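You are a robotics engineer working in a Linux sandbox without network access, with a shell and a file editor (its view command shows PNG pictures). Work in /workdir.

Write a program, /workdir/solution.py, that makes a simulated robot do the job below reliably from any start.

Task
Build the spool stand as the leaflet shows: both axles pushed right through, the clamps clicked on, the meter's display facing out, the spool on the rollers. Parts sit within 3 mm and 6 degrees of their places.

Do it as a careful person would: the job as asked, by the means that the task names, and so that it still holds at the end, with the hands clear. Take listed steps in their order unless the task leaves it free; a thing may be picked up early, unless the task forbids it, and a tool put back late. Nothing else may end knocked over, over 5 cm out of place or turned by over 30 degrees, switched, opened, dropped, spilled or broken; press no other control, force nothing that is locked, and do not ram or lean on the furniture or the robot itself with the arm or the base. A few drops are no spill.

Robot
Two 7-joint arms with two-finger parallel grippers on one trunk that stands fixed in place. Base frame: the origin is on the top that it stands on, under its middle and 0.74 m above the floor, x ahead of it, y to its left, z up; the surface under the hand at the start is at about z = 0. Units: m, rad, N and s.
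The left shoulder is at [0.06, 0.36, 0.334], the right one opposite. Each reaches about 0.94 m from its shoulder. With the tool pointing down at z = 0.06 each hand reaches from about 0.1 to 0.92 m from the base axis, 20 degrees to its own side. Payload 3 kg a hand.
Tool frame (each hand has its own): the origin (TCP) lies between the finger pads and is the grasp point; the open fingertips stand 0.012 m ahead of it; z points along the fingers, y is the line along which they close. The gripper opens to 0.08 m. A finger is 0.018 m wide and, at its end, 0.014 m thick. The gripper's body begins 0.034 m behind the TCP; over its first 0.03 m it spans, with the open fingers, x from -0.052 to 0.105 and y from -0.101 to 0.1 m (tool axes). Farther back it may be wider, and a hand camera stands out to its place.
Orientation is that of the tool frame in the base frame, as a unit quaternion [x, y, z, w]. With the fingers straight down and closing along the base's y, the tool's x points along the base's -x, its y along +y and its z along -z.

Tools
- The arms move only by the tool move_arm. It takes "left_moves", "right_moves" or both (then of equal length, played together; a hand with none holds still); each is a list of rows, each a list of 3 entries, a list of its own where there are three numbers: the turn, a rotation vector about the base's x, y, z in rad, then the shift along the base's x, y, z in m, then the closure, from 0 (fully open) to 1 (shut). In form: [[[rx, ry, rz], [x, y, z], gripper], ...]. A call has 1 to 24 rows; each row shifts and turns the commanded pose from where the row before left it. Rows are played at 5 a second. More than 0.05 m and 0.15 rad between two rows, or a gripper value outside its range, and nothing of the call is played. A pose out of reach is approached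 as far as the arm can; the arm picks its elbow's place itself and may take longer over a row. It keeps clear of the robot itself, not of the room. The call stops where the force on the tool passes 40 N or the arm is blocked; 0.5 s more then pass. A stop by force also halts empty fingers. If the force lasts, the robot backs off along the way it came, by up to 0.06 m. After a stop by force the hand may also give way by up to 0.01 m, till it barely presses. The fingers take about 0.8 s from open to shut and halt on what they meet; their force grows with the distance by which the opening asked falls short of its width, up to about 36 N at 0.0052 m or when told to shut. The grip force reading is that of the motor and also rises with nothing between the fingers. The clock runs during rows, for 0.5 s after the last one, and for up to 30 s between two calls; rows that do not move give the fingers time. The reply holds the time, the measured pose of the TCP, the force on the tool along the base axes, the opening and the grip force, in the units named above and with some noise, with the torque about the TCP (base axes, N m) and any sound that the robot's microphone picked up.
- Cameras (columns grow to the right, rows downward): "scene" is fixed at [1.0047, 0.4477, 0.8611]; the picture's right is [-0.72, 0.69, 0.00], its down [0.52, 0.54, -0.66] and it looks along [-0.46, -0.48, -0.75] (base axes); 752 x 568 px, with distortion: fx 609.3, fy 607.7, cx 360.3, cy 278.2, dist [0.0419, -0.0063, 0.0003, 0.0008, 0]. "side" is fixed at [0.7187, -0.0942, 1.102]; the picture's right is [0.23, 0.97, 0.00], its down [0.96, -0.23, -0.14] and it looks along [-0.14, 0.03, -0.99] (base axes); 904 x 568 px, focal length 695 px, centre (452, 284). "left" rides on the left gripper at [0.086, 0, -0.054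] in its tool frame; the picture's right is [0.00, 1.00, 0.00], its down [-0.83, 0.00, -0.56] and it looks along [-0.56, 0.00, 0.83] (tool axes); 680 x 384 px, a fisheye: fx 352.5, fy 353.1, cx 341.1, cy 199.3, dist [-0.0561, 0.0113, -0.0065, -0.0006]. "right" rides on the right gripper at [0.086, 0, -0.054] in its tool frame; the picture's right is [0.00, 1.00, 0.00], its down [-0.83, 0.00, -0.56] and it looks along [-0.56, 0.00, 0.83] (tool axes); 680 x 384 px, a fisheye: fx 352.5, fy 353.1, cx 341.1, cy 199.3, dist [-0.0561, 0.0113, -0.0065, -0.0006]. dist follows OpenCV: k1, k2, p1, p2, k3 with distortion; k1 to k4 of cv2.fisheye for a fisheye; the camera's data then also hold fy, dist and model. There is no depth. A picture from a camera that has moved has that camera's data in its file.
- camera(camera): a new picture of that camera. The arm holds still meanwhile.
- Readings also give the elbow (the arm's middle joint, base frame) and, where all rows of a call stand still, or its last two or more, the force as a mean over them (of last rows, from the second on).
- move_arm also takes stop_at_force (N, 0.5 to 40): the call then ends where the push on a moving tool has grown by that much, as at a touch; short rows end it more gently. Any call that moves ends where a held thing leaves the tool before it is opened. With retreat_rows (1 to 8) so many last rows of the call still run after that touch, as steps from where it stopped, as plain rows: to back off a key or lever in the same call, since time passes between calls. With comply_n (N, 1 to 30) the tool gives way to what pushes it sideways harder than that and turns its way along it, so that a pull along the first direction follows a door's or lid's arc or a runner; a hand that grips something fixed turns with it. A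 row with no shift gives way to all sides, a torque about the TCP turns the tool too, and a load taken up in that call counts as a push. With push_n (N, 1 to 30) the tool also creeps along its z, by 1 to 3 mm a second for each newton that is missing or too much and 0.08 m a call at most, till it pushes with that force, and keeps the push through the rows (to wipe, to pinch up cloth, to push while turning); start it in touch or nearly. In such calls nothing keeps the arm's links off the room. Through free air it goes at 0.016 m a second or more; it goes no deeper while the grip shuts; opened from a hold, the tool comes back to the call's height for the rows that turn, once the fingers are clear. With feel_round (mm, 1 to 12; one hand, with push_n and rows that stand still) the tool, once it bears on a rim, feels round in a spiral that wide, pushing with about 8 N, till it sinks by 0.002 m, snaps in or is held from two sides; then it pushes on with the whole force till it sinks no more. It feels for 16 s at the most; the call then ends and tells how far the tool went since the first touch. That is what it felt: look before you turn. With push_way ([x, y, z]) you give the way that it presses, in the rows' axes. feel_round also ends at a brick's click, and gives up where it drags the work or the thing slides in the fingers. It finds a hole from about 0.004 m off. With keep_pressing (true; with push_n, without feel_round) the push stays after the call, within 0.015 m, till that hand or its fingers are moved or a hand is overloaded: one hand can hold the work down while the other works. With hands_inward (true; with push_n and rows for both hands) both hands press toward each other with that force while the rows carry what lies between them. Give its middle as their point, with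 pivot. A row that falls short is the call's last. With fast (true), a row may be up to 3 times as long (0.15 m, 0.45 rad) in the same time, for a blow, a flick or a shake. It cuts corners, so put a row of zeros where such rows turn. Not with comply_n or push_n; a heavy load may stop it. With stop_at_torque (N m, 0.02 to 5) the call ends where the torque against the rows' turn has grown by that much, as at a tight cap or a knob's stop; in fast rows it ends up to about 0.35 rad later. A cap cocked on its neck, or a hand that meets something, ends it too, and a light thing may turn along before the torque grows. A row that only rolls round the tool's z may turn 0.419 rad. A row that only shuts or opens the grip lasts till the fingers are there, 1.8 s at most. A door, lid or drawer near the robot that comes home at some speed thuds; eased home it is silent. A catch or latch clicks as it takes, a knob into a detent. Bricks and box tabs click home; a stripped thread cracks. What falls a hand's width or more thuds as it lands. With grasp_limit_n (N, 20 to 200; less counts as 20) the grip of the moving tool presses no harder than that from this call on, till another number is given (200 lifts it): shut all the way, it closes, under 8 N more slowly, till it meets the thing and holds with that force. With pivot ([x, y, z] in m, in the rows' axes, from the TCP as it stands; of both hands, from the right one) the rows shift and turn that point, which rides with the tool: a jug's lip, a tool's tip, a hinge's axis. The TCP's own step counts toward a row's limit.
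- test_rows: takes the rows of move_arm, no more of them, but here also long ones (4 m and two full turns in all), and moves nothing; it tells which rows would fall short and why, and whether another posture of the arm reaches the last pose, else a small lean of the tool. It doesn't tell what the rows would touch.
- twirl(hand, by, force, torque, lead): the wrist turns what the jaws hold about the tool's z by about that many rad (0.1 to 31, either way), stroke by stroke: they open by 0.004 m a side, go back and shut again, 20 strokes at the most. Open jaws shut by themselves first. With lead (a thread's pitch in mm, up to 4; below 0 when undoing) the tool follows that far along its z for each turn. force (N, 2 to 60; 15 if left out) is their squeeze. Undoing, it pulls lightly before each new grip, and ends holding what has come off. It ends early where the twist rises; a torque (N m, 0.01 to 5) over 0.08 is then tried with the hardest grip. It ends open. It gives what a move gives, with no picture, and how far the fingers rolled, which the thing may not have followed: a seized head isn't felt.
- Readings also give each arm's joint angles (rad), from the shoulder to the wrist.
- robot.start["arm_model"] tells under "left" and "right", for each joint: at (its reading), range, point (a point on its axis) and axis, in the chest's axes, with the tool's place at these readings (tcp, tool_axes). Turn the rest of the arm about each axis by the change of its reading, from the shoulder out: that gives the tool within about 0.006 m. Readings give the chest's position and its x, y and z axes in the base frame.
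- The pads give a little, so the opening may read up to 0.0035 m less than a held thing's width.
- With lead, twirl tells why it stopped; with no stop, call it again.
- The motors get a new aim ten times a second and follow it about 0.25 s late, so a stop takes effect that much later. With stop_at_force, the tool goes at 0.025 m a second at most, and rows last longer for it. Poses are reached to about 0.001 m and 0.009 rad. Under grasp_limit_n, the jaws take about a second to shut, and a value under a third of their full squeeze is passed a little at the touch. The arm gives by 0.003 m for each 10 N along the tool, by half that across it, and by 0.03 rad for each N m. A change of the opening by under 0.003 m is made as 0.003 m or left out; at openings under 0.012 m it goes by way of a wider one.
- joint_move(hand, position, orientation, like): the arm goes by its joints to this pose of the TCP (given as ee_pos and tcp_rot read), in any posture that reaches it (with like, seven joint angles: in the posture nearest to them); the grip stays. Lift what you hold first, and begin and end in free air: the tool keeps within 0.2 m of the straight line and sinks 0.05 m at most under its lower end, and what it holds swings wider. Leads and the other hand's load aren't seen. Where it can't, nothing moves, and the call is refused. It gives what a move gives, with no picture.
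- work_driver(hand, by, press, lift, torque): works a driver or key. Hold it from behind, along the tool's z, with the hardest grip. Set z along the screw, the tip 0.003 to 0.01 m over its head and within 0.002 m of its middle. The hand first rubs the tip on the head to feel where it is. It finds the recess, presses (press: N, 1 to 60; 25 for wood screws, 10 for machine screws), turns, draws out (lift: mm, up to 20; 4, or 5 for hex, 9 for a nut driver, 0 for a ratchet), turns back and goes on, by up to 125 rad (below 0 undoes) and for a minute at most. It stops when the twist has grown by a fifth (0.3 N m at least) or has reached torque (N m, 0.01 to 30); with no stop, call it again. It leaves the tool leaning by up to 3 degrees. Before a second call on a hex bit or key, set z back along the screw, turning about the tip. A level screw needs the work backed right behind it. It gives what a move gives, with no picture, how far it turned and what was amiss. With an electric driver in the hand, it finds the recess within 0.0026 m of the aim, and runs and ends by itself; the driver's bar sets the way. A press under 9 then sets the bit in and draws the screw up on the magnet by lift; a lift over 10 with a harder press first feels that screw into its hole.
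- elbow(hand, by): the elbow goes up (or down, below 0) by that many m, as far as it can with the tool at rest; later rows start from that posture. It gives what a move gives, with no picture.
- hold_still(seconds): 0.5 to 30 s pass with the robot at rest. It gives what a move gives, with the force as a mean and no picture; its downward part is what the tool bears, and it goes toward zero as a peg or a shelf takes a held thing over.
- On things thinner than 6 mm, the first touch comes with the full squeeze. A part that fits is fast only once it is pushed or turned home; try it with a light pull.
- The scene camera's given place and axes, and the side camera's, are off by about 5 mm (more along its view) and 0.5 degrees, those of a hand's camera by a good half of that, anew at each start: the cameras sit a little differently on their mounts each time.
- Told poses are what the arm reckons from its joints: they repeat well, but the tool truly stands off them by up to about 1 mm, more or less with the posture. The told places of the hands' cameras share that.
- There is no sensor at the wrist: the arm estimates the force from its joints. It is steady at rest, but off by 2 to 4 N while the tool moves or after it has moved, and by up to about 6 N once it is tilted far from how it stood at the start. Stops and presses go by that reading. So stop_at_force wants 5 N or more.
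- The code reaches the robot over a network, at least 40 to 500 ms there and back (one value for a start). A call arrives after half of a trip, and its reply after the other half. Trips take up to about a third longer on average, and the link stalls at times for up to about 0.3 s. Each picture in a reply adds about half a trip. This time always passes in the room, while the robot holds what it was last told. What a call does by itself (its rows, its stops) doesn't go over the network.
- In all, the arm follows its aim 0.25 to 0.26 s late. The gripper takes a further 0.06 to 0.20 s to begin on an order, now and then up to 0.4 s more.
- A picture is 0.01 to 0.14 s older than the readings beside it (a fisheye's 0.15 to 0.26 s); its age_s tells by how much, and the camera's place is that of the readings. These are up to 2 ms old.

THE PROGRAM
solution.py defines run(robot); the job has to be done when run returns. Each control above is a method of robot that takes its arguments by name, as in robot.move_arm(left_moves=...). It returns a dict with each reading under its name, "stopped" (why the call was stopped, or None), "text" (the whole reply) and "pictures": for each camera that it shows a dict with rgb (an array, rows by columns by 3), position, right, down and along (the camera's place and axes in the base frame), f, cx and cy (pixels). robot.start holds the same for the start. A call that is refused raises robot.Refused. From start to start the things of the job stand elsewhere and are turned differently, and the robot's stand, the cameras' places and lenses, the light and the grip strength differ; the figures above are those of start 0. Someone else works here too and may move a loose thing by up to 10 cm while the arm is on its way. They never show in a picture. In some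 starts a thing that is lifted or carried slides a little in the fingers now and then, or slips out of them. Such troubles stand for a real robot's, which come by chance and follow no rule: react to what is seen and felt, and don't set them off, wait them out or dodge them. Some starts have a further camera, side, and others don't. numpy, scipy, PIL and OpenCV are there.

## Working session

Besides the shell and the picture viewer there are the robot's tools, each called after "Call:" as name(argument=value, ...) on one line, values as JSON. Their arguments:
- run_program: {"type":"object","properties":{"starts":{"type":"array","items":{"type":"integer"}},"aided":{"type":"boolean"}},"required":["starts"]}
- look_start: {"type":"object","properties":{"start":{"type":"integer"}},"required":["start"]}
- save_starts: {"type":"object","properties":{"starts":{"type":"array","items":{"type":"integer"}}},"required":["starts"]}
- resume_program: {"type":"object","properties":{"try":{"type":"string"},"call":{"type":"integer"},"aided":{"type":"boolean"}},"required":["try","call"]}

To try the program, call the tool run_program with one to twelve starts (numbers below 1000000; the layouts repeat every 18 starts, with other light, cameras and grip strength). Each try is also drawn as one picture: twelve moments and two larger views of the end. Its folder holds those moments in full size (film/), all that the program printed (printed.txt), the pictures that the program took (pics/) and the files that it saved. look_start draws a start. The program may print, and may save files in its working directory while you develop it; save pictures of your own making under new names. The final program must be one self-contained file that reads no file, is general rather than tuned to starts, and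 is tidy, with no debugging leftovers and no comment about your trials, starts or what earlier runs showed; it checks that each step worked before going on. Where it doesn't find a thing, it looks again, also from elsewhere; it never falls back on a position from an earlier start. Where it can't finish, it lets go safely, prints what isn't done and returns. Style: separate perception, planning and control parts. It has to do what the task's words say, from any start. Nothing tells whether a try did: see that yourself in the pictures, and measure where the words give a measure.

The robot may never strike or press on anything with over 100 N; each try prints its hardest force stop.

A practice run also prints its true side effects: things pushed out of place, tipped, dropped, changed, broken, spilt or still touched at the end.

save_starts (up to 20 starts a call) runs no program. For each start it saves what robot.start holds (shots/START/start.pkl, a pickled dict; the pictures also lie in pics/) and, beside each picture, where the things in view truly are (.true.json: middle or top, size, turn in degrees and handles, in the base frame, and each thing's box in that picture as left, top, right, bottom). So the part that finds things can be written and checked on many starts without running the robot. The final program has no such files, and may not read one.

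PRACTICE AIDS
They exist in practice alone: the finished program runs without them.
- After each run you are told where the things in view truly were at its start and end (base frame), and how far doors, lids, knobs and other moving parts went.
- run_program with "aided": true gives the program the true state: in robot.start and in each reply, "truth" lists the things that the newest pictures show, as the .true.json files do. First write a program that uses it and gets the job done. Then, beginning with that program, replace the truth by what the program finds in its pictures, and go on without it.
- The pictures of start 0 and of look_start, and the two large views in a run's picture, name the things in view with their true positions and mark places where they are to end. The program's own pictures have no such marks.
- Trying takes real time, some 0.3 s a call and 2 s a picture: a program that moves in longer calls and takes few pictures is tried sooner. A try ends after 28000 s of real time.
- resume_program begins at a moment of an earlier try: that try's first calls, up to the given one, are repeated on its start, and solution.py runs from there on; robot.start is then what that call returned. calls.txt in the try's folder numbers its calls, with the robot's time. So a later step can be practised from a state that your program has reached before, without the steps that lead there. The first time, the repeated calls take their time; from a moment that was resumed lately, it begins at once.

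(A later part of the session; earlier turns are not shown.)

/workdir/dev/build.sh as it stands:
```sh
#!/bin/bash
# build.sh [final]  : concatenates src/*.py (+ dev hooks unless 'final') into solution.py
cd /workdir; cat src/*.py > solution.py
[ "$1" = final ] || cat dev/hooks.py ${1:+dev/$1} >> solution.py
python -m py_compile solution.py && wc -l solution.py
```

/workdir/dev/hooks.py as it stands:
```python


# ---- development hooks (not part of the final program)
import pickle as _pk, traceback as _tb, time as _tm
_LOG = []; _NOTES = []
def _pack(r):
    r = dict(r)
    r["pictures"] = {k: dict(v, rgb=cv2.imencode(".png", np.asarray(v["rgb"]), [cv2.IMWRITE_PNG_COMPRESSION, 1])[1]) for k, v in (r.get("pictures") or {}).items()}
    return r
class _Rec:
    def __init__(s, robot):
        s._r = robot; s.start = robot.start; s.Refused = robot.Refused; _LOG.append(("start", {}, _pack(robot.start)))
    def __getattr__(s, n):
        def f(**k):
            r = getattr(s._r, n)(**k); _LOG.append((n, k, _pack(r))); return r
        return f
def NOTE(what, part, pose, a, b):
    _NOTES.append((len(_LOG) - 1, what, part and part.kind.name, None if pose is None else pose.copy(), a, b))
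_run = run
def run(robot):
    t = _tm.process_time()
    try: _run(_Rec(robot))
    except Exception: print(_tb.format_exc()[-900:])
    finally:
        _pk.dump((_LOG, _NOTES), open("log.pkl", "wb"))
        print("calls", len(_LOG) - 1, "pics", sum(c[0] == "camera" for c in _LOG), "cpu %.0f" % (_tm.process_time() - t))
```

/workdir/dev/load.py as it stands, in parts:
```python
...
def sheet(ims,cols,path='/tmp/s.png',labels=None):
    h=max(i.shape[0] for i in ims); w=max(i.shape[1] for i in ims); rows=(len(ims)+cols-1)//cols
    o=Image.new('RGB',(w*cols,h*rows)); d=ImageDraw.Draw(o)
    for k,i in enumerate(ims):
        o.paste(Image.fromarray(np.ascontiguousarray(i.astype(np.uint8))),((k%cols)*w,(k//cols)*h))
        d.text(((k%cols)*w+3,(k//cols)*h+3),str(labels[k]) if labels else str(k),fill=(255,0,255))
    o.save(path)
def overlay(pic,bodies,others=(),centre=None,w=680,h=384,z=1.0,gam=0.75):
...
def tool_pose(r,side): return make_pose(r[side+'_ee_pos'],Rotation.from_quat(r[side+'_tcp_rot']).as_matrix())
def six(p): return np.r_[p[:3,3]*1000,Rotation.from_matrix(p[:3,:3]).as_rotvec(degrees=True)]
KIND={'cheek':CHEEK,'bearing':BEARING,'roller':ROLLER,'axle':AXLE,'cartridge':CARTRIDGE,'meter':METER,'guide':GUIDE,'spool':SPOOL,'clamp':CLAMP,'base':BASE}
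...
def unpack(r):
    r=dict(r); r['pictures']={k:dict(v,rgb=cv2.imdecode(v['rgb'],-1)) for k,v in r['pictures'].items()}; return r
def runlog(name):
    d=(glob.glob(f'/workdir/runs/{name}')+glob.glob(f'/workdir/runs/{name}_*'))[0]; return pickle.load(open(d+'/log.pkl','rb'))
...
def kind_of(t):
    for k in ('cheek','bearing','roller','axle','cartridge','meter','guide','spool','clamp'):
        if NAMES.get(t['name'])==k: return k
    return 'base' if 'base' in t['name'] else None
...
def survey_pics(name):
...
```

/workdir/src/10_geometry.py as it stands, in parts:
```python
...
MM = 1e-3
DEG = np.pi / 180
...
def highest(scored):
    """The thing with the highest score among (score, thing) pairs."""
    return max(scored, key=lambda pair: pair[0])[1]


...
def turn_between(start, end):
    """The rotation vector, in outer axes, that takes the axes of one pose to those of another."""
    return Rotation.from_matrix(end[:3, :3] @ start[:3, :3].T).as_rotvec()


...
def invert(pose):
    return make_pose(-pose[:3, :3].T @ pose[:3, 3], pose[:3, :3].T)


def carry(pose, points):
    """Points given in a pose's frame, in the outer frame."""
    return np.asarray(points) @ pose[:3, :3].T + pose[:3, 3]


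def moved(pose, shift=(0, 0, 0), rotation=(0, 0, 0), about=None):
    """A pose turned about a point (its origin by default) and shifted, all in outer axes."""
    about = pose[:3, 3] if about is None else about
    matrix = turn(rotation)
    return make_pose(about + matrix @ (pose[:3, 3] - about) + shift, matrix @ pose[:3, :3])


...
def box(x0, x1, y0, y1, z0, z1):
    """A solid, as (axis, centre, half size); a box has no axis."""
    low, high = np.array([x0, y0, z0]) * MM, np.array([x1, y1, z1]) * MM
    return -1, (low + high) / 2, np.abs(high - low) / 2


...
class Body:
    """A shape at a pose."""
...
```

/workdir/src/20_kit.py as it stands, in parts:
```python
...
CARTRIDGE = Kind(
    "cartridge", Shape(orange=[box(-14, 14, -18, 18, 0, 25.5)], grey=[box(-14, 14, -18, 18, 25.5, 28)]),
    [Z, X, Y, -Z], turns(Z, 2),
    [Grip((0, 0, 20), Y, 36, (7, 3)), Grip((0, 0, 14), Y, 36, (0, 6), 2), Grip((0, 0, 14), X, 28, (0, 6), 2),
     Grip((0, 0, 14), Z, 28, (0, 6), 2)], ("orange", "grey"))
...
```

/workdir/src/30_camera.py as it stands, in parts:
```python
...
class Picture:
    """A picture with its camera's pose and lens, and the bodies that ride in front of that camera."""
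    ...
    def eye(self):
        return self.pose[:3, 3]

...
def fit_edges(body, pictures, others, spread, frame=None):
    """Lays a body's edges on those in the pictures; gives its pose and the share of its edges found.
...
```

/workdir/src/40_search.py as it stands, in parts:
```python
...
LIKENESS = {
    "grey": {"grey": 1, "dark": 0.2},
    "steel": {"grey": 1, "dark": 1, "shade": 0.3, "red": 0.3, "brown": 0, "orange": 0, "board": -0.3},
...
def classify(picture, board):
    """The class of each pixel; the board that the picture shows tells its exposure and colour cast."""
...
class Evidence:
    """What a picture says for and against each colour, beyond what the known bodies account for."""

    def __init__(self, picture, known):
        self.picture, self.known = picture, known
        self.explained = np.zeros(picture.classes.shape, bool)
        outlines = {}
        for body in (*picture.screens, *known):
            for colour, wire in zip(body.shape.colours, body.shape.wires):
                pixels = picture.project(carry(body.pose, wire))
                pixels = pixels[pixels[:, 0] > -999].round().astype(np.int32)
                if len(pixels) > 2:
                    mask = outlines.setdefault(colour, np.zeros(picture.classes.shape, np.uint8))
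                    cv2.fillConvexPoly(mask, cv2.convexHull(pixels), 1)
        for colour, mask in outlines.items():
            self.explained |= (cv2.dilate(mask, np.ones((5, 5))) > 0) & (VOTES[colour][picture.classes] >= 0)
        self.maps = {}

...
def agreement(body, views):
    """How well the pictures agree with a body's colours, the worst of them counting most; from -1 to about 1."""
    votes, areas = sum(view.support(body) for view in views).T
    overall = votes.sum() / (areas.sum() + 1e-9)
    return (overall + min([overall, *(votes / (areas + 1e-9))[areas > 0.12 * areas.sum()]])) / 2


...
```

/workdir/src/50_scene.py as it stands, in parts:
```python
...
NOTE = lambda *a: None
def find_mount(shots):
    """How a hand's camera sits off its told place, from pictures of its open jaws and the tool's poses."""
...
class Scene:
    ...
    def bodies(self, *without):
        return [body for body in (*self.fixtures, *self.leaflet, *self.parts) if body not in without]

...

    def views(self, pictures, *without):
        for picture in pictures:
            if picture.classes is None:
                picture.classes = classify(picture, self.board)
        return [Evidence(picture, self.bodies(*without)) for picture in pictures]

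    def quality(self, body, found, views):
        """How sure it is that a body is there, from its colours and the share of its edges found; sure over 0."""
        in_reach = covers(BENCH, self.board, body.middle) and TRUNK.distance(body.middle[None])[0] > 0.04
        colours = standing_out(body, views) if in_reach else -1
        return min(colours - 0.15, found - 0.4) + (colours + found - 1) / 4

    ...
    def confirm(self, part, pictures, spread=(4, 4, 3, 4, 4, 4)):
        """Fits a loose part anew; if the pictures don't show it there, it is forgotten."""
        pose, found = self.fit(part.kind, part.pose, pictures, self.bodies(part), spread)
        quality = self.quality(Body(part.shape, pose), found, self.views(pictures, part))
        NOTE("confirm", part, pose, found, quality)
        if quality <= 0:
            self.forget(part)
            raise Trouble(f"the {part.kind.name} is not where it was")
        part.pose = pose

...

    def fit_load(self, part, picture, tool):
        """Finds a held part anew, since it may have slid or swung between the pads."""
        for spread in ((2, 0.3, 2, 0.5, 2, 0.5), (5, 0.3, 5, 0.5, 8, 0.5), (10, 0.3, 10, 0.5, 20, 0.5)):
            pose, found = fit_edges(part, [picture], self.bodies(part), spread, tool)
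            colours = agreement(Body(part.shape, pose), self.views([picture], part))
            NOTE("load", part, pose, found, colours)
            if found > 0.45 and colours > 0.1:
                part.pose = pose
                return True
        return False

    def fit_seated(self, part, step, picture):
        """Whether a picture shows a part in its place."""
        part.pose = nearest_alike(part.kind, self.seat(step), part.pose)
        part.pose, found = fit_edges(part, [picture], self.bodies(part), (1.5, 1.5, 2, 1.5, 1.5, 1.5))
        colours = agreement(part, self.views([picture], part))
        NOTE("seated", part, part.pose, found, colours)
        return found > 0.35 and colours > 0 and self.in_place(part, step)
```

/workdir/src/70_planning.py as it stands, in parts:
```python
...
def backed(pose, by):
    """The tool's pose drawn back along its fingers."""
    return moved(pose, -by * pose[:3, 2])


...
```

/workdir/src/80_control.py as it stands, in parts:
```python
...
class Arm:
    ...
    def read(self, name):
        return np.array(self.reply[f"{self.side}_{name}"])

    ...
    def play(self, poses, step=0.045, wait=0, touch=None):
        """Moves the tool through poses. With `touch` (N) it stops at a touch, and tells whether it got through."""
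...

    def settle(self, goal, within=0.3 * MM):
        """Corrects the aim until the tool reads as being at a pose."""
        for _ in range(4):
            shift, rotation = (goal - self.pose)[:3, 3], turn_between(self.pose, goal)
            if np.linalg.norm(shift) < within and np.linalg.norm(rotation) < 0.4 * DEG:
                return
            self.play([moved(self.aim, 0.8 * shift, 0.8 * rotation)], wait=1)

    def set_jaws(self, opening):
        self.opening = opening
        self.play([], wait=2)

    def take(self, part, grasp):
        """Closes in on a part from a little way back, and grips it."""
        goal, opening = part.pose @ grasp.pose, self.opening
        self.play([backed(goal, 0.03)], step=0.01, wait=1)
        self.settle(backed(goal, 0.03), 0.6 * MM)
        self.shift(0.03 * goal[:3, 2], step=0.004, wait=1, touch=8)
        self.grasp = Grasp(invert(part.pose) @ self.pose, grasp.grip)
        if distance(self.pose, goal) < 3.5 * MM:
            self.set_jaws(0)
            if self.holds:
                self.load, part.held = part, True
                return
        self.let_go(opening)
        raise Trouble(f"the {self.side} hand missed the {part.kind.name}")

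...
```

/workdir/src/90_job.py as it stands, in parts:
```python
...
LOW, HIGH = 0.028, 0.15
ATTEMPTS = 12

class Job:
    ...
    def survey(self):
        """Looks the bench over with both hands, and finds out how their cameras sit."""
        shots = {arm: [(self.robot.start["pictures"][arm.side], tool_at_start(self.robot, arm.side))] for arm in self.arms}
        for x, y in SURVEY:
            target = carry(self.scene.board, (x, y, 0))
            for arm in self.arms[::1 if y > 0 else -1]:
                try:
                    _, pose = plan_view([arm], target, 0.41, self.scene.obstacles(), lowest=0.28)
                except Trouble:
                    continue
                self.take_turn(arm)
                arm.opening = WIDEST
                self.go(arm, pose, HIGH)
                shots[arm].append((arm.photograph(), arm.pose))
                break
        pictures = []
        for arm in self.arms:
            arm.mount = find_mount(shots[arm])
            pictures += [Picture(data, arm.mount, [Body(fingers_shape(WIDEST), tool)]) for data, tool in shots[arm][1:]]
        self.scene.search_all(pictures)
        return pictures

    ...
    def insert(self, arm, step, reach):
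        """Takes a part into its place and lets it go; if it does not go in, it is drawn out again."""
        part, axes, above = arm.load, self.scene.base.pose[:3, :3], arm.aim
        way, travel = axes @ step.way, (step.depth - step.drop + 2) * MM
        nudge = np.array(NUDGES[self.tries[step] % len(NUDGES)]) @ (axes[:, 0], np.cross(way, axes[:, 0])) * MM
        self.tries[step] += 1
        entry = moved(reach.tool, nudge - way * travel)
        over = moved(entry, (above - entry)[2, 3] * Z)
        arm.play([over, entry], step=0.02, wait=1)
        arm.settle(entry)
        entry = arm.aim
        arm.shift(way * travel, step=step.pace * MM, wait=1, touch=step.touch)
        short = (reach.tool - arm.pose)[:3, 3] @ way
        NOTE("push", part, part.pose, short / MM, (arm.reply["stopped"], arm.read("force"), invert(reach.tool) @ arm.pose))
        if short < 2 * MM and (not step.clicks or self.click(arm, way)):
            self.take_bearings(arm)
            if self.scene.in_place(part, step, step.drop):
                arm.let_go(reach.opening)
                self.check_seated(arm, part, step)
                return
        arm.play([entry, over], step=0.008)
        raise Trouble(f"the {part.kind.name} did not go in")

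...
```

Call:
run_program(starts=[0], aided=true)

```text
start 0: the program ran to its end; ended at 128 s after 58 calls; force stops 0; side effects: stand desiccant is still touched; picture: runs/017_start0/film.png
truly, at the start (base frame, m): side cheek middle [0.55, -0.405, 0.027], turned 90.0 degrees; side cheek middle [0.55, -0.343, 0.027], turned 90.0 degrees; red bearing middle [0.589, -0.265, 0.019], turned 0.0 degrees; red bearing middle [0.589, -0.205, 0.019], turned 0.0 degrees; red bearing middle [0.519, -0.265, 0.019], turned 0.0 degrees; red bearing middle [0.519, -0.205, 0.019], turned 0.0 degrees; flanged roller middle [0.429, -0.235, 0.026], turned 0.0 degrees; knobbed axle middle [0.594, 0.222, 0.021], turned 0.0 degrees; flanged roller middle [0.359, -0.235, 0.026], turned 0.0 degrees; knobbed axle middle [0.534, 0.222, 0.021], turned 0.0 degrees; desiccant cartridge middle [0.57, -0.135, 0.022], turned 90.0 degrees; humidity meter middle [0.553, 0.408, 0.024], turned 125.0 degrees; filament guide middle [0.42, -0.135, 0.048], turned 90.0 degrees; sample spool middle [0.41, 0.32, 0.08], turned -142.0 degrees; bearing clamp middle [0.395, -0.405, 0.022], turned 90.0 degrees; bearing clamp middle [0.395, -0.343, 0.022], turned 90.0 degrees
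truly, at the end (base frame, m): side cheek middle [0.55, -0.405, 0.027], turned 90.0 degrees; side cheek middle [0.55, -0.343, 0.027], turned 90.0 degrees; red bearing middle [0.589, -0.265, 0.019], turned 0.0 degrees; red bearing middle [0.589, -0.205, 0.019], turned 0.0 degrees; red bearing middle [0.519, -0.265, 0.019], turned 0.0 degrees; red bearing middle [0.519, -0.205, 0.019], turned 0.0 degrees; flanged roller middle [0.429, -0.235, 0.026], turned 0.0 degrees; knobbed axle middle [0.594, 0.222, 0.021], turned 0.0 degrees; flanged roller middle [0.359, -0.235, 0.026], turned 0.0 degrees; knobbed axle middle [0.534, 0.222, 0.021], turned 0.0 degrees; desiccant cartridge middle [0.48, -0.4, 0.315], turned 90.0 degrees; humidity meter middle [0.553, 0.408, 0.024], turned 125.0 degrees; filament guide middle [0.42, -0.135, 0.048], turned 90.0 degrees; sample spool middle [0.41, 0.32, 0.08], turned -135.0 degrees; bearing clamp middle [0.395, -0.405, 0.022], turned 90.0 degrees; bearing clamp middle [0.395, -0.343, 0.022], turned 90.0 degrees
cartridge: the cartridge is not to be seen in the hand
cartridge: the cartridge is not to be seen in the hand
cartridge: the cartridge is not to be seen in the hand
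cartridge: the cartridge is not to be seen in the hand
cartridge: the cartridge is not to be seen in the hand
cartridge: the cartridge is not to be seen in the hand
cartridge: the cartridge is not to be seen in the hand
cartridge: the cartridge did not go in
cartridge: the cartridge is not to be seen in the hand
cartridge: the cartridge is not to be seen in the hand
cartridge: the cartridge is not to be seen in the hand
cartridge: the cartridge is not to be seen in the hand
Stopped: the cartridge could not be put in. Not done: cartridge, cheek, cheek, bearing, bearing, bearing, bearing, roller, roller, axle, axle, clamp, clamp, guide, meter, spool
calls 58 pics 22 cpu 31
```

```bash
cd /workdir && cat > dev/notes.py <<'EOF'
"""notes.py RUN [kinds/whats filter] [-p idx,idx] : prints notes with errors against the truth; draws pictures"""
import sys; sys.path.insert(0,'/workdir/dev')
from load import *
def fmt(x):
    if isinstance(x,(float,np.floating)): return '%.2f'%x
    if isinstance(x,np.ndarray): return str(np.round(six(x),1)) if x.shape==(4,4) else str(np.round(x,2))
    if isinstance(x,(tuple,list)): return '('+' '.join(fmt(y) for y in x)+')'
    return str(x)[:60]
def truth_err(log,i,kind,pose):
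    if kind is None or pose is None or kind not in KIND: return None
    while i>0 and log[i][0]!='camera': i-=1
    m=carry(pose,KIND[kind].shape.middle); T=[t for t in (log[i][2].get('truth') or []) if kind_of(t)==kind]
    if not T: return None
    t=min(T,key=lambda t:np.linalg.norm(np.array(t['centre'])-m)); return (m-t['centre'])*1000
def picture_at(log,notes,i):
    while log[i][0]!='camera': i-=1
    side=log[i][1]['camera']; ms=[n[3] for n in notes if n[1]=='mount' and n[5]==side and n[0]<=max(i,25)]
    return Picture(unpack(log[i][2])['pictures'][side],ms[-1] if ms else np.eye(4))
if __name__=='__main__':
    log,notes=runlog(sys.argv[1]); a=sys.argv[2:]
    if a and a[0]=='-p':
        ims=[]; labs=[]
        for i in map(int,a[1].split(',')):
            ns=[n for n in notes if n[0]==i and n[2] in KIND and n[1] not in('misfit',)]
            last={}
            for n in ns: last[(n[1],n[2],len(last) if n[1]=='cheek' else 0)]=Body(KIND[n[2]].shape,n[3])
            ims.append(overlay(picture_at(log,notes,i),list(last.values()) if len(a)<3 else [])); labs.append(i)
        sheet(ims,2,labels=labs)
    else:
        lo,hi=0,1e9
        if a and ':' in a[0]: lo,hi=map(int,a.pop(0).split(':'))
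        for i,what,kind,pose,x,y in notes:
            if lo<=i<=hi and (what not in('go','mount','cheek') and not a or what in a or kind in a and what not in('cheek',)):
                e=truth_err(log,i,kind,pose) if what not in('push','click','misfit') else None
                print(i,what,kind or '', (str(np.round(six(pose),1)) if what in('stand','mount') else ''),fmt(x),fmt(y),'' if e is None else 'err '+str(np.round(e,1)))
EOF
python - <<'EOF'
p='/workdir/src/90_job.py'; s=open(p).read()
s=s.replace('''            arm.mount = find_mount(shots[arm])
''','''            arm.mount = find_mount(shots[arm])
            NOTE("mount", None, arm.mount, 0, arm.side)
''')
open(p,'w').write(s)
EOF
python dev/notes.py 017 | head -24; python dev/notes.py 017 -p 20,22,29,30
```

```text
19 confirm cartridge  0.91 0.67 err [-0.8 -1.3  1. ]
19 misfit cartridge  0 (-7.77 141.56 0.53) 
21 confirm cartridge  0.84 0.57 err [-0.6 -0.7  0.8]
28 stand base [499.4 -10.2   9.2  -0.2   0.   -0.3] 0.76 0 
28 load cartridge  0.79 -0.03 err [-0.3  0.1 -2.2]
28 load cartridge  0.85 0.00 err [0.4 0.1 1.5]
28 load cartridge  0.85 0.00 err [0.4 0.1 1.5]
28 trouble   0 the cartridge is not to be seen in the hand 
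30 stand base [499.1 -10.4   9.   -0.2   0.   -0.3] 0.76 0 
30 load cartridge  0.90 0.01 err [-0.3  0.4  1.7]
30 load cartridge  0.90 0.01 err [-0.3  0.4  1.8]
30 load cartridge  0.90 0.01 err [-0.3  0.4  1.8]
30 trouble   0 the cartridge is not to be seen in the hand 
32 stand base [499.3 -10.4   9.2  -0.2   0.   -0.3] 0.75 0 
32 load cartridge  0.73 -0.03 err [-0.8 -0.5 -2.5]
32 load cartridge  0.90 0.01 err [-0.6 -0.5  1.9]
32 load cartridge  0.90 0.01 err [-0.6 -0.5  1.9]
32 trouble   0 the cartridge is not to be seen in the hand 
34 stand base [499.3 -10.5   9.2  -0.2   0.   -0.4] 0.74 0 
34 load cartridge  0.91 0.00 err [-0.6 -0.5  1.9]
34 load cartridge  0.88 0.00 err [-0.7 -0.5  2. ]
34 load cartridge  0.88 0.00 err [-0.7 -0.5  2. ]
34 trouble   0 the cartridge is not to be seen in the hand 
36 stand base [499.3 -10.4   9.1  -0.2   0.   -0.3] 0.76 0 
```

```bash
cd /workdir && python - <<'EOF'
import sys; sys.path.insert(0,'/workdir/dev')
from notes import *
log,notes=runlog('017')
ims=[]
R,job,pics,_=survey_pics('017_start0')
for i in (19,21,28,30):
    p=picture_at(log,notes,i); p.pose=p.pose@job.arms[log[i][1]['camera']=='right'].mount
    ns=[n for n in notes if n[0]==i and n[1] in('confirm','stand','load')]
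    ims.append(overlay(p,[Body(KIND[n[2]].shape,n[3]) for n in ns[:2]]))
ims+=[PALETTE[classify(p,job.scene.board)]]
sheet(ims,2)
EOF
```

```text
(no output)
```

View /tmp/s.png

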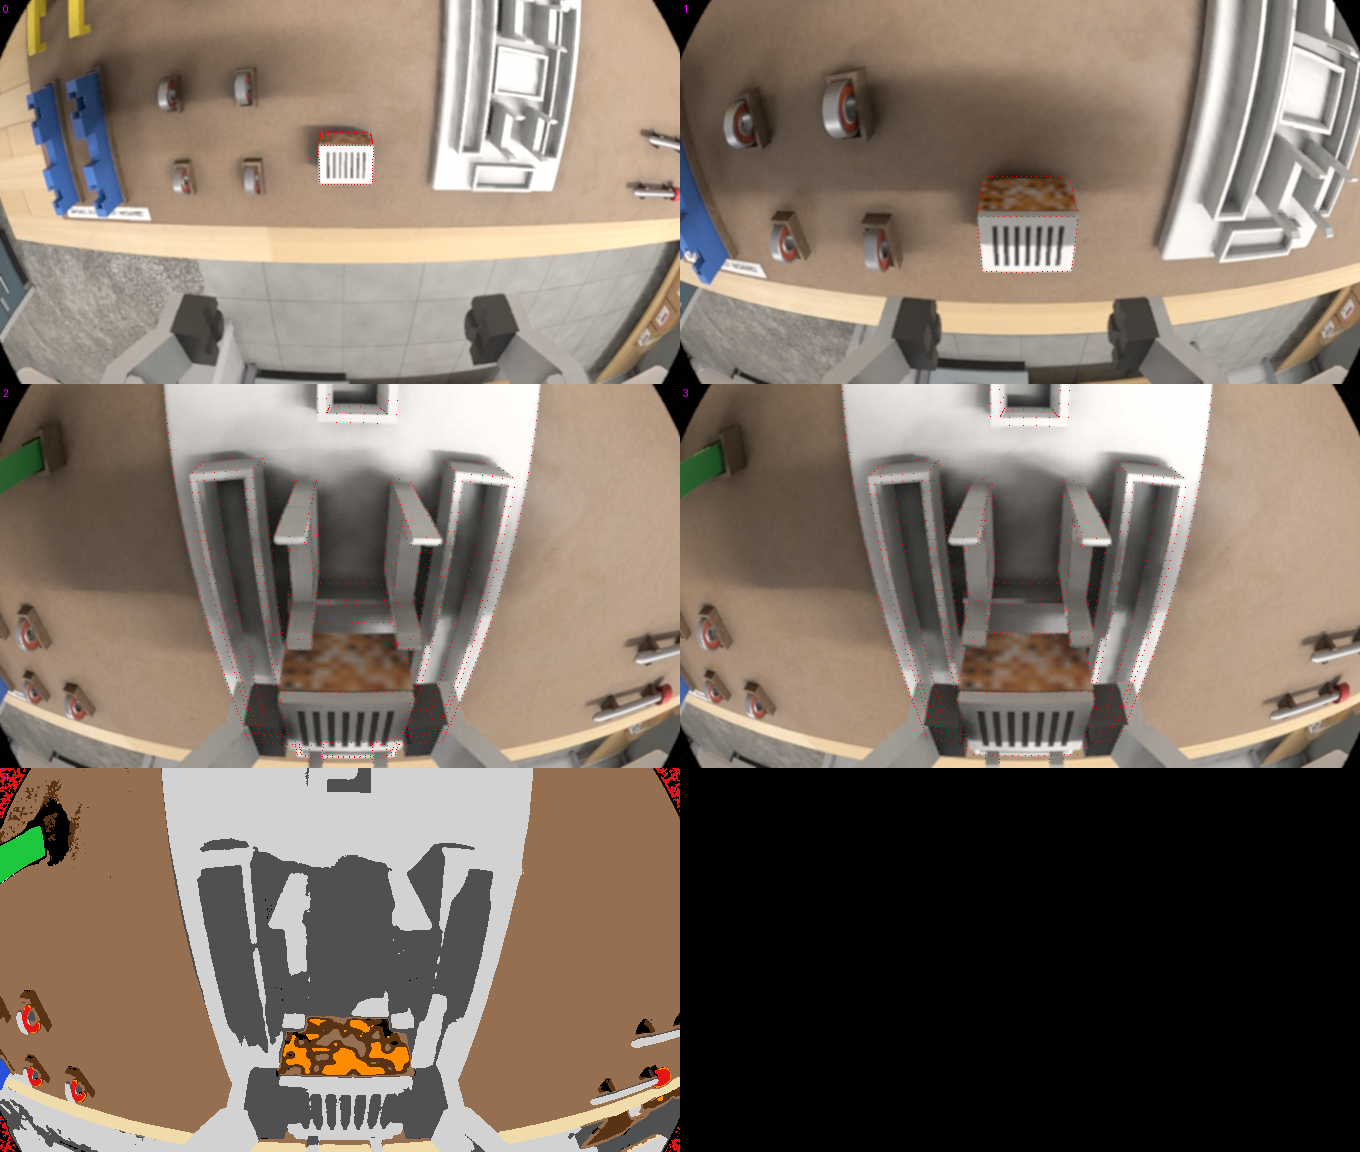

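```bash
cd /workdir && python - <<'EOF'
p='src/40_search.py'; s=open(p).read()
s=s.replace('''    """What a picture says for and against each colour, beyond what the known bodies account for."""

    def __init__(self, picture, known):''','''    """What a picture says for and against each colour; if `novel`, only beyond what known bodies account for."""

    def __init__(self, picture, known, novel):''')
s=s.replace("for body in (*picture.screens, *known):\n            for colour, wire","for body in (*picture.screens, *known) if novel else ():\n            for colour, wire")
s=s.replace('''"grey": {"grey": 1, "dark": 0.2}''','''"grey": {"grey": 1, "dark": 0.5}''')
open(p,'w').write(s)
p='src/50_scene.py'; s=open(p).read()
s=s.replace('''    def views(self, pictures, *without):
''','''    def views(self, pictures, part=None):
        """The pictures' evidence about a known part, or about things that are not known yet."""
''').replace("Evidence(picture, self.bodies(*without))","Evidence(picture, self.bodies(part), part is None)")
s=s.replace('''        quality = self.quality(Body(part.shape, pose), found, self.views(pictures, part))
        NOTE("confirm", part, pose, found, quality)
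        if quality <= 0:''','''        colours = agreement(Body(part.shape, pose), self.views(pictures, part))
        NOTE("confirm", part, pose, found, colours)
        if found < 0.45 or colours < 0.15:''')
a=s.index('    def fit_load'); b=s.index('    def fit_seated')
s=s[:a]+'''    def fit_load(self, part, picture, tool):
        """Finds a held part anew, since it may have slid or swung between the pads."""
        fits, views = [], self.views([picture], part)
        for slide, swung, doubt in ((1.5, 1.5, 0.0), (4, 6, 0.03), (9, 18, 0.08)):
            pose, found = fit_edges(part, [picture], self.bodies(part), (slide, 0.3, slide, 0.5, swung, 0.5), tool)
            colours = agreement(Body(part.shape, pose), views)
            NOTE("load", part, pose, found, colours)
            if found > 0.4 and colours > 0.1:
                fits.append((found + colours / 3 - doubt, pose))
        part.pose = highest(fits) if fits else part.pose
        NOTE("held", part, part.pose, 0, 0)
        return bool(fits)

'''+s[b:]
open(p,'w').write(s)
EOF
sed -i "s/what not in('go','mount','cheek') and not a/what not in('go','mount','cheek','load') and not a/" dev/notes.py; dev/build.sh
```

```text
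1755 solution.py
```

Call:
run_program(starts=[0], aided=true)

```text
start 0: the program ran to its end; ended at 103 s after 43 calls; force stops 0; side effects: stand desiccant is still touched; picture: runs/018_start0/film.png
truly, at the start (base frame, m): side cheek middle [0.55, -0.405, 0.027], turned 90.0 degrees; side cheek middle [0.55, -0.343, 0.027], turned 90.0 degrees; red bearing middle [0.589, -0.265, 0.019], turned 0.0 degrees; red bearing middle [0.589, -0.205, 0.019], turned 0.0 degrees; red bearing middle [0.519, -0.265, 0.019], turned 0.0 degrees; red bearing middle [0.519, -0.205, 0.019], turned 0.0 degrees; flanged roller middle [0.429, -0.235, 0.026], turned 0.0 degrees; knobbed axle middle [0.594, 0.222, 0.021], turned 0.0 degrees; flanged roller middle [0.359, -0.235, 0.026], turned 0.0 degrees; knobbed axle middle [0.534, 0.222, 0.021], turned 0.0 degrees; desiccant cartridge middle [0.57, -0.135, 0.022], turned 90.0 degrees; humidity meter middle [0.553, 0.408, 0.024], turned 125.0 degrees; filament guide middle [0.42, -0.135, 0.048], turned 90.0 degrees; sample spool middle [0.41, 0.32, 0.08], turned -142.0 degrees; bearing clamp middle [0.395, -0.405, 0.022], turned 90.0 degrees; bearing clamp middle [0.395, -0.343, 0.022], turned 90.0 degrees
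truly, at the end (base frame, m): side cheek middle [0.55, -0.405, 0.027], turned 90.0 degrees; side cheek middle [0.55, -0.343, 0.027], turned 90.0 degrees; red bearing middle [0.589, -0.265, 0.019], turned 0.0 degrees; red bearing middle [0.589, -0.205, 0.019], turned 0.0 degrees; red bearing middle [0.519, -0.265, 0.019], turned 0.0 degrees; red bearing middle [0.519, -0.205, 0.019], turned 0.0 degrees; flanged roller middle [0.429, -0.235, 0.026], turned 0.0 degrees; knobbed axle middle [0.594, 0.222, 0.021], turned 0.0 degrees; flanged roller middle [0.359, -0.235, 0.026], turned 0.0 degrees; knobbed axle middle [0.534, 0.222, 0.021], turned 0.0 degrees; desiccant cartridge middle [0.481, -0.4, 0.315], turned 90.0 degrees; humidity meter middle [0.553, 0.408, 0.024], turned 124.0 degrees; filament guide middle [0.42, -0.135, 0.048], turned 90.0 degrees; sample spool middle [0.41, 0.32, 0.08], turned -135.0 degrees; bearing clamp middle [0.395, -0.405, 0.022], turned 90.0 degrees; bearing clamp middle [0.395, -0.343, 0.022], turned 90.0 degrees
cartridge: the cartridge did not go in
cartridge: there is no way to take hold of it
cartridge: there is no way to take hold of it
cartridge: there is no way to take hold of it
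cartridge: there is no way to take hold of it
cartridge: there is no way to take hold of it
cartridge: there is no way to take hold of it
cartridge: there is no way to take hold of it
cartridge: there is no way to take hold of it
cartridge: there is no way to take hold of it
cartridge: there is no way to take hold of it
cartridge: there is no way to take hold of it
Stopped: the cartridge could not be put in. Not done: cartridge, cheek, cheek, bearing, bearing, bearing, bearing, roller, roller, axle, axle, clamp, clamp, guide, meter, spool
calls 43 pics 13 cpu 28
```

```bash
cd /workdir && python dev/notes.py 018 cartridge stand | head -32; sed -n 22,45p runs/018_start0/calls.txt | cut -c1-150
```

```text
19 confirm cartridge  0.92 0.72 err [-1.1 -0.9  0.9]
19 misfit cartridge  0 (-8.33 141.31 0.48) 
21 confirm cartridge  0.86 0.73 err [-1.1 -0.6  1.4]
31 stand base [499.  -10.2   9.1  -0.1   0.   -0.3] 0.76 0 
31 load cartridge  0.84 0.33 err [-1.6 -0.1 -2.1]
31 load cartridge  0.85 0.51 err [-0.5 -0.1  1.7]
31 load cartridge  0.85 0.50 err [-1.5 -0.1  3. ]
31 held cartridge  0 0 err [-0.5 -0.1  1.7]
33 stand base [499.4 -10.    9.1  -0.2   0.   -0.3] 0.77 0 
33 load cartridge  0.77 0.48 err [-0.2  0.4  0.8]
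33 load cartridge  0.70 0.52 err [0.2 0.4 3.5]
33 load cartridge  0.72 0.48 err [-0.1  0.4  0.6]
33 held cartridge  0 0 err [-0.2  0.4  0.8]
39 push cartridge  5.08 (stopped in row 6 (right hand): the force on the tool changed [-0.5  0.3  1. ] [ 0.9  0.1 -5.  -0.   0.   0.4]) 
42 stand base [499.2 -10.3   9.1  -0.2   0.   -0.3] 0.77 0 
42 load cartridge  0.84 0.51 err [-0.2 -0.1  3.3]
42 load cartridge  0.81 0.50 err [-0.3 -0.1  3.4]
42 load cartridge  0.81 0.50 err [-0.3 -0.1  3.5]
42 held cartridge  0 0 err [-0.2 -0.1  3.3]
22 60.8 s move_arm
23 62.3 s move_arm
24 63.7 s move_arm
25 65.0 s move_arm
26 66.4 s move_arm
27 69.2 s move_arm
28 70.9 s move_arm
29 72.3 s move_arm
30 75.3 s move_arm
31 75.8 s camera
32 79.0 s move_arm
33 79.5 s camera
34 81.5 s move_arm
35 82.8 s move_arm
36 84.1 s move_arm
37 85.4 s move_arm
38 86.8 s move_arm
39 89.0 s move_arm
40 90.5 s move_arm
41 92.9 s move_arm
42 93.3 s camera
43 103.0 s move_arm
```

```bash
cd /workdir && python - <<'EOF'
import sys; sys.path.insert(0,'/workdir/dev')
from notes import *
log,notes=runlog('018')
for i in range(22,42):
    m,k,r=log[i]
    if m=='move_arm': print(i,np.round(six(tool_pose(r,'right'))[:3],1),r['right_tcp_rot'],r['right_force'],r['right_grip_width'],len(k['right_moves']),np.round(np.sum([x[1] for x in k['right_moves']],0)*1000,1))
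ims=[]
prior=[n for n in notes if n[0]==21][0][3]; g=invert(prior)@tool_pose(log[27][2],'right')
for i in (31,33):
    p=picture_at(log,notes,i); pose=tool_pose(log[i-1][2],'right')@invert(g); print(truth_err(log,i,'cartridge',pose))
    ims.append(overlay(p,[Body(CARTRIDGE.shape,pose)],centre=carry(pose,(0,0,0.016)),z=3.2,w=680,h=500))
sheet(ims,2)
EOF
```

```text
22 [ 568.5 -136.    66.7] [-0.001, 1.0, 0.001, 0.0] [-0.4, 0.6, 0.7] 0.0538 3 [  0.    0.3 -14.5]
23 [ 568.5 -136.    66.8] [-0.001, 1.0, 0.001, 0.0] [-0.4, 0.6, 0.7] 0.0538 2 [ 0.3  0.3 -0.2]
24 [ 569.4 -135.5   65.6] [-0.005, 1.0, 0.001, 0.0] [-0.8, 0.3, 0.4] 0.0538 2 [ 0.3  0.3 -0.3]
25 [ 568.9 -135.7   67.1] [-0.001, 1.0, -0.003, -0.003] [0.0, 0.9, -1.0] 0.0538 2 [-0.4 -0.1  0.6]
26 [ 568.4 -135.7   65.7] [-0.005, 1.0, 0.001, 0.0] [-0.3, 1.3, 1.4] 0.0538 2 [ 0.   0.1 -0.6]
27 [ 568.6 -135.3   36.8] [-0.005, 1.0, 0.001, 0.001] [-0.1, 0.8, 2.3] 0.0538 9 [  0.  -0. -30.]
28 [ 568.6 -135.3   36.8] [-0.005, 1.0, 0.001, 0.001] [-0.2, 0.7, 2.3] 0.0355 2 [0 0 0]
29 [ 568.7 -135.5   56.7] [-0.005, 1.0, 0.001, 0.001] [-0.1, 0.5, -0.4] 0.0355 2 [ 0.  0. 20.]
30 [499.7 -12.2  65.1] [-0.002, 1.0, 0.001, 0.001] [-0.6, 0.9, 0.5] 0.0355 10 [-68.8 123.    8.7]
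32 [499.1 -11.   66.2] [-0.001, 0.997, 0.001, -0.078] [-0.5, 0.3, -0.4] 0.0355 8 [-0.1  1.6  1.8]
34 [499.6 -10.9  56. ] [-0.005, 0.998, -0.002, -0.069] [-1.2, 0.3, 0.9] 0.0355 3 [  0.   -0.1 -10.3]
35 [500.2 -10.   56. ] [0.0, 0.998, -0.002, -0.069] [-1.4, 0.4, 0.9] 0.0355 2 [0.6 0.5 0. ]
36 [500.3 -10.   55.9] [-0.005, 0.998, -0.002, -0.069] [-1.5, 0.4, 0.3] 0.0355 2 [ 0.2 -0.3  0. ]
37 [501.  -10.7  55.7] [-0.005, 0.998, -0.002, -0.069] [-0.9, 1.0, 0.4] 0.0355 2 [ 0.1 -0.3  0.1]
38 [499.5 -10.9  56.8] [-0.001, 0.998, -0.002, -0.069] [0.2, 1.1, -0.7] 0.0355 2 [-0.5  0.3  0.3]
39 [500.2 -10.2  52.1] [0.0, 0.998, -0.002, -0.069] [-0.5, 0.3, 1.0] 0.0355 6 [-0. -0. -9.]
40 [499.7 -10.2  66.5] [-0.004, 0.998, -0.002, -0.069] [-0.5, 0.4, -1.6] 0.0355 3 [ 0.2 -0.1 14.3]
41 [500.1 -10.4  66.1] [-0.004, 0.998, -0.002, -0.07] [-1.7, 0.5, -0.8] 0.0355 7 [-0.  -0.   0.2]
[-0.97 -0.48  1.69]
[-0.69 -0.28  0.91]
```

View /tmp/s.png

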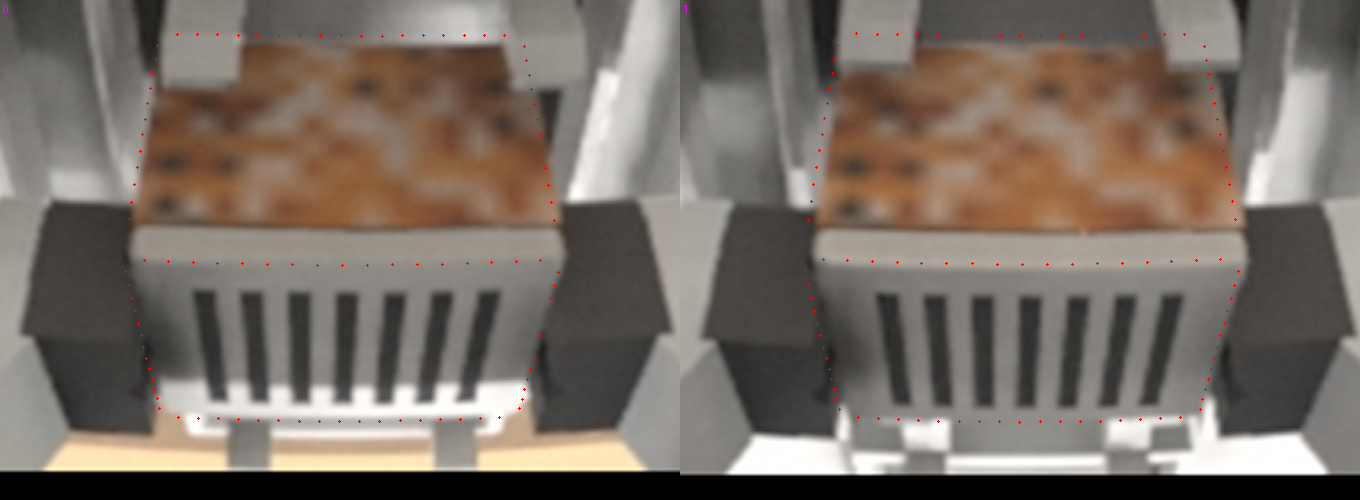

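```bash
cd /workdir && python - <<'EOF'
p='src/20_kit.py'; s=open(p).read()
s=s.replace("orange=[box(-14, 14, -18, 18, 0, 25.5)], grey=[box(-14, 14, -18, 18, 25.5, 28)]","orange=[box(-13.9, 13.9, -17.9, 17.9, 0, 25)], grey=[box(-14, 14, -18, 18, 25, 28)]")
open(p,'w').write(s)
p='src/50_scene.py'; s=open(p).read()
s=s.replace("((1.5, 1.5, 0.0), (4, 6, 0.03), (9, 18, 0.08))","((0.6, 0.6, 0.0), (3, 4, 0.1), (9, 18, 0.16))")
open(p,'w').write(s)
p='src/80_control.py'; s=open(p).read()
a=s.index('    def settle'); b=s.index('    def set_jaws')
s=s[:a]+'''    def settle(self, goal, way, within):
        """Corrects the aim until the tool and its load read as being in line with a pose."""
        marks = carry(invert(self.pose), self.load.corners) if self.load else np.zeros((1, 3))
        for _ in range(5):
            shift, rotation = (goal - self.pose)[:3, 3], turn_between(self.pose, goal)
            if np.linalg.norm(np.cross(carry(goal, marks) - carry(self.pose, marks), way), axis=1).max() < within:
                return
            rotation *= np.abs(rotation) > 0.35 * DEG
            self.play([moved(self.aim, 0.8 * (shift - way * (shift @ way)), 0.6 * rotation)], wait=1)

'''+s[b:]
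s=s.replace("self.settle(backed(goal, 0.03), 0.6 * MM)\n        self.shift(0.03 * goal[:3, 2], step","self.settle(goal, goal[:3, 2], 0.7 * MM)\n        self.shift(goal[:3, 2] * (goal[:3, 2] @ (goal - self.pose)[:3, 3]), step")
open(p,'w').write(s)
p='src/90_job.py'; s=open(p).read()
s=s.replace("arm.settle(entry)","arm.settle(entry, way, 0.7 * MM)").replace("arm.shift(way * travel, step","arm.shift(way * (way @ (reach.tool - arm.pose)[:3, 3]), step")
open(p,'w').write(s)
EOF
sed -i 's/^ATTEMPTS = 12/ATTEMPTS = 6/' src/90_job.py; dev/build.sh
```

```text
1757 solution.py
```

Call:
run_program(starts=[0], aided=true)

```text
start 0: the program ran to its end; ended at 502 s after 234 calls; force stops 0; side effects: stand bearing1 is still touched; picture: runs/019_start0/film.png
truly, at the start (base frame, m): side cheek middle [0.55, -0.405, 0.027], turned 90.0 degrees; side cheek middle [0.55, -0.343, 0.027], turned 90.0 degrees; red bearing middle [0.589, -0.265, 0.019], turned 0.0 degrees; red bearing middle [0.589, -0.205, 0.019], turned 0.0 degrees; red bearing middle [0.519, -0.265, 0.019], turned 0.0 degrees; red bearing middle [0.519, -0.205, 0.019], turned 0.0 degrees; flanged roller middle [0.429, -0.235, 0.026], turned 0.0 degrees; knobbed axle middle [0.594, 0.222, 0.021], turned 0.0 degrees; flanged roller middle [0.359, -0.235, 0.026], turned 0.0 degrees; knobbed axle middle [0.534, 0.222, 0.021], turned 0.0 degrees; desiccant cartridge middle [0.57, -0.135, 0.022], turned 90.0 degrees; humidity meter middle [0.553, 0.408, 0.024], turned 125.0 degrees; filament guide middle [0.42, -0.135, 0.048], turned 90.0 degrees; sample spool middle [0.41, 0.32, 0.08], turned -142.0 degrees; bearing clamp middle [0.395, -0.405, 0.022], turned 90.0 degrees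; bearing clamp middle [0.395, -0.343, 0.022], turned 90.0 degrees
truly, at the end (base frame, m): side cheek middle [0.5, -0.046, 0.037], turned 90.0 degrees; side cheek middle [0.5, 0.026, 0.037], turned 90.0 degrees; red bearing middle [0.483, -0.408, 0.318], turned 2.0 degrees; red bearing middle [0.539, 0.026, 0.052], turned 0.0 degrees; red bearing middle [0.46, -0.046, 0.052], turned -180.0 degrees; red bearing middle [0.459, 0.026, 0.052], turned 0.0 degrees; flanged roller middle [0.429, -0.235, 0.026], turned 0.0 degrees; knobbed axle middle [0.594, 0.222, 0.021], turned 0.0 degrees; flanged roller middle [0.359, -0.235, 0.026], turned 0.0 degrees; knobbed axle middle [0.534, 0.222, 0.021], turned 0.0 degrees; desiccant cartridge middle [0.5, -0.01, 0.032], turned 90.0 degrees; humidity meter middle [0.553, 0.408, 0.024], turned 125.0 degrees; filament guide middle [0.42, -0.135, 0.048], turned 90.0 degrees; sample spool middle [0.41, 0.32, 0.08], turned 0.0 degrees; bearing clamp middle [0.395, -0.405, 0.022], turned 90.0 degrees; bearing clamp middle [0.395, -0.343, 0.022], turned 90.0 degrees
cheek: the cheek did not go in
bearing: the bearing is not to be seen in the hand
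bearing: the bearing is not to be seen in the hand
bearing: the right hand missed the bearing
bearing: the left hand missed the bearing
bearing: the left hand missed the bearing
bearing: the left hand missed the bearing
bearing: the left hand missed the bearing
bearing: the left hand missed the bearing
Stopped: the bearing could not be put in. Not done: bearing, roller, roller, axle, axle, clamp, clamp, guide, meter, spool
calls 234 pics 59 cpu 50
```

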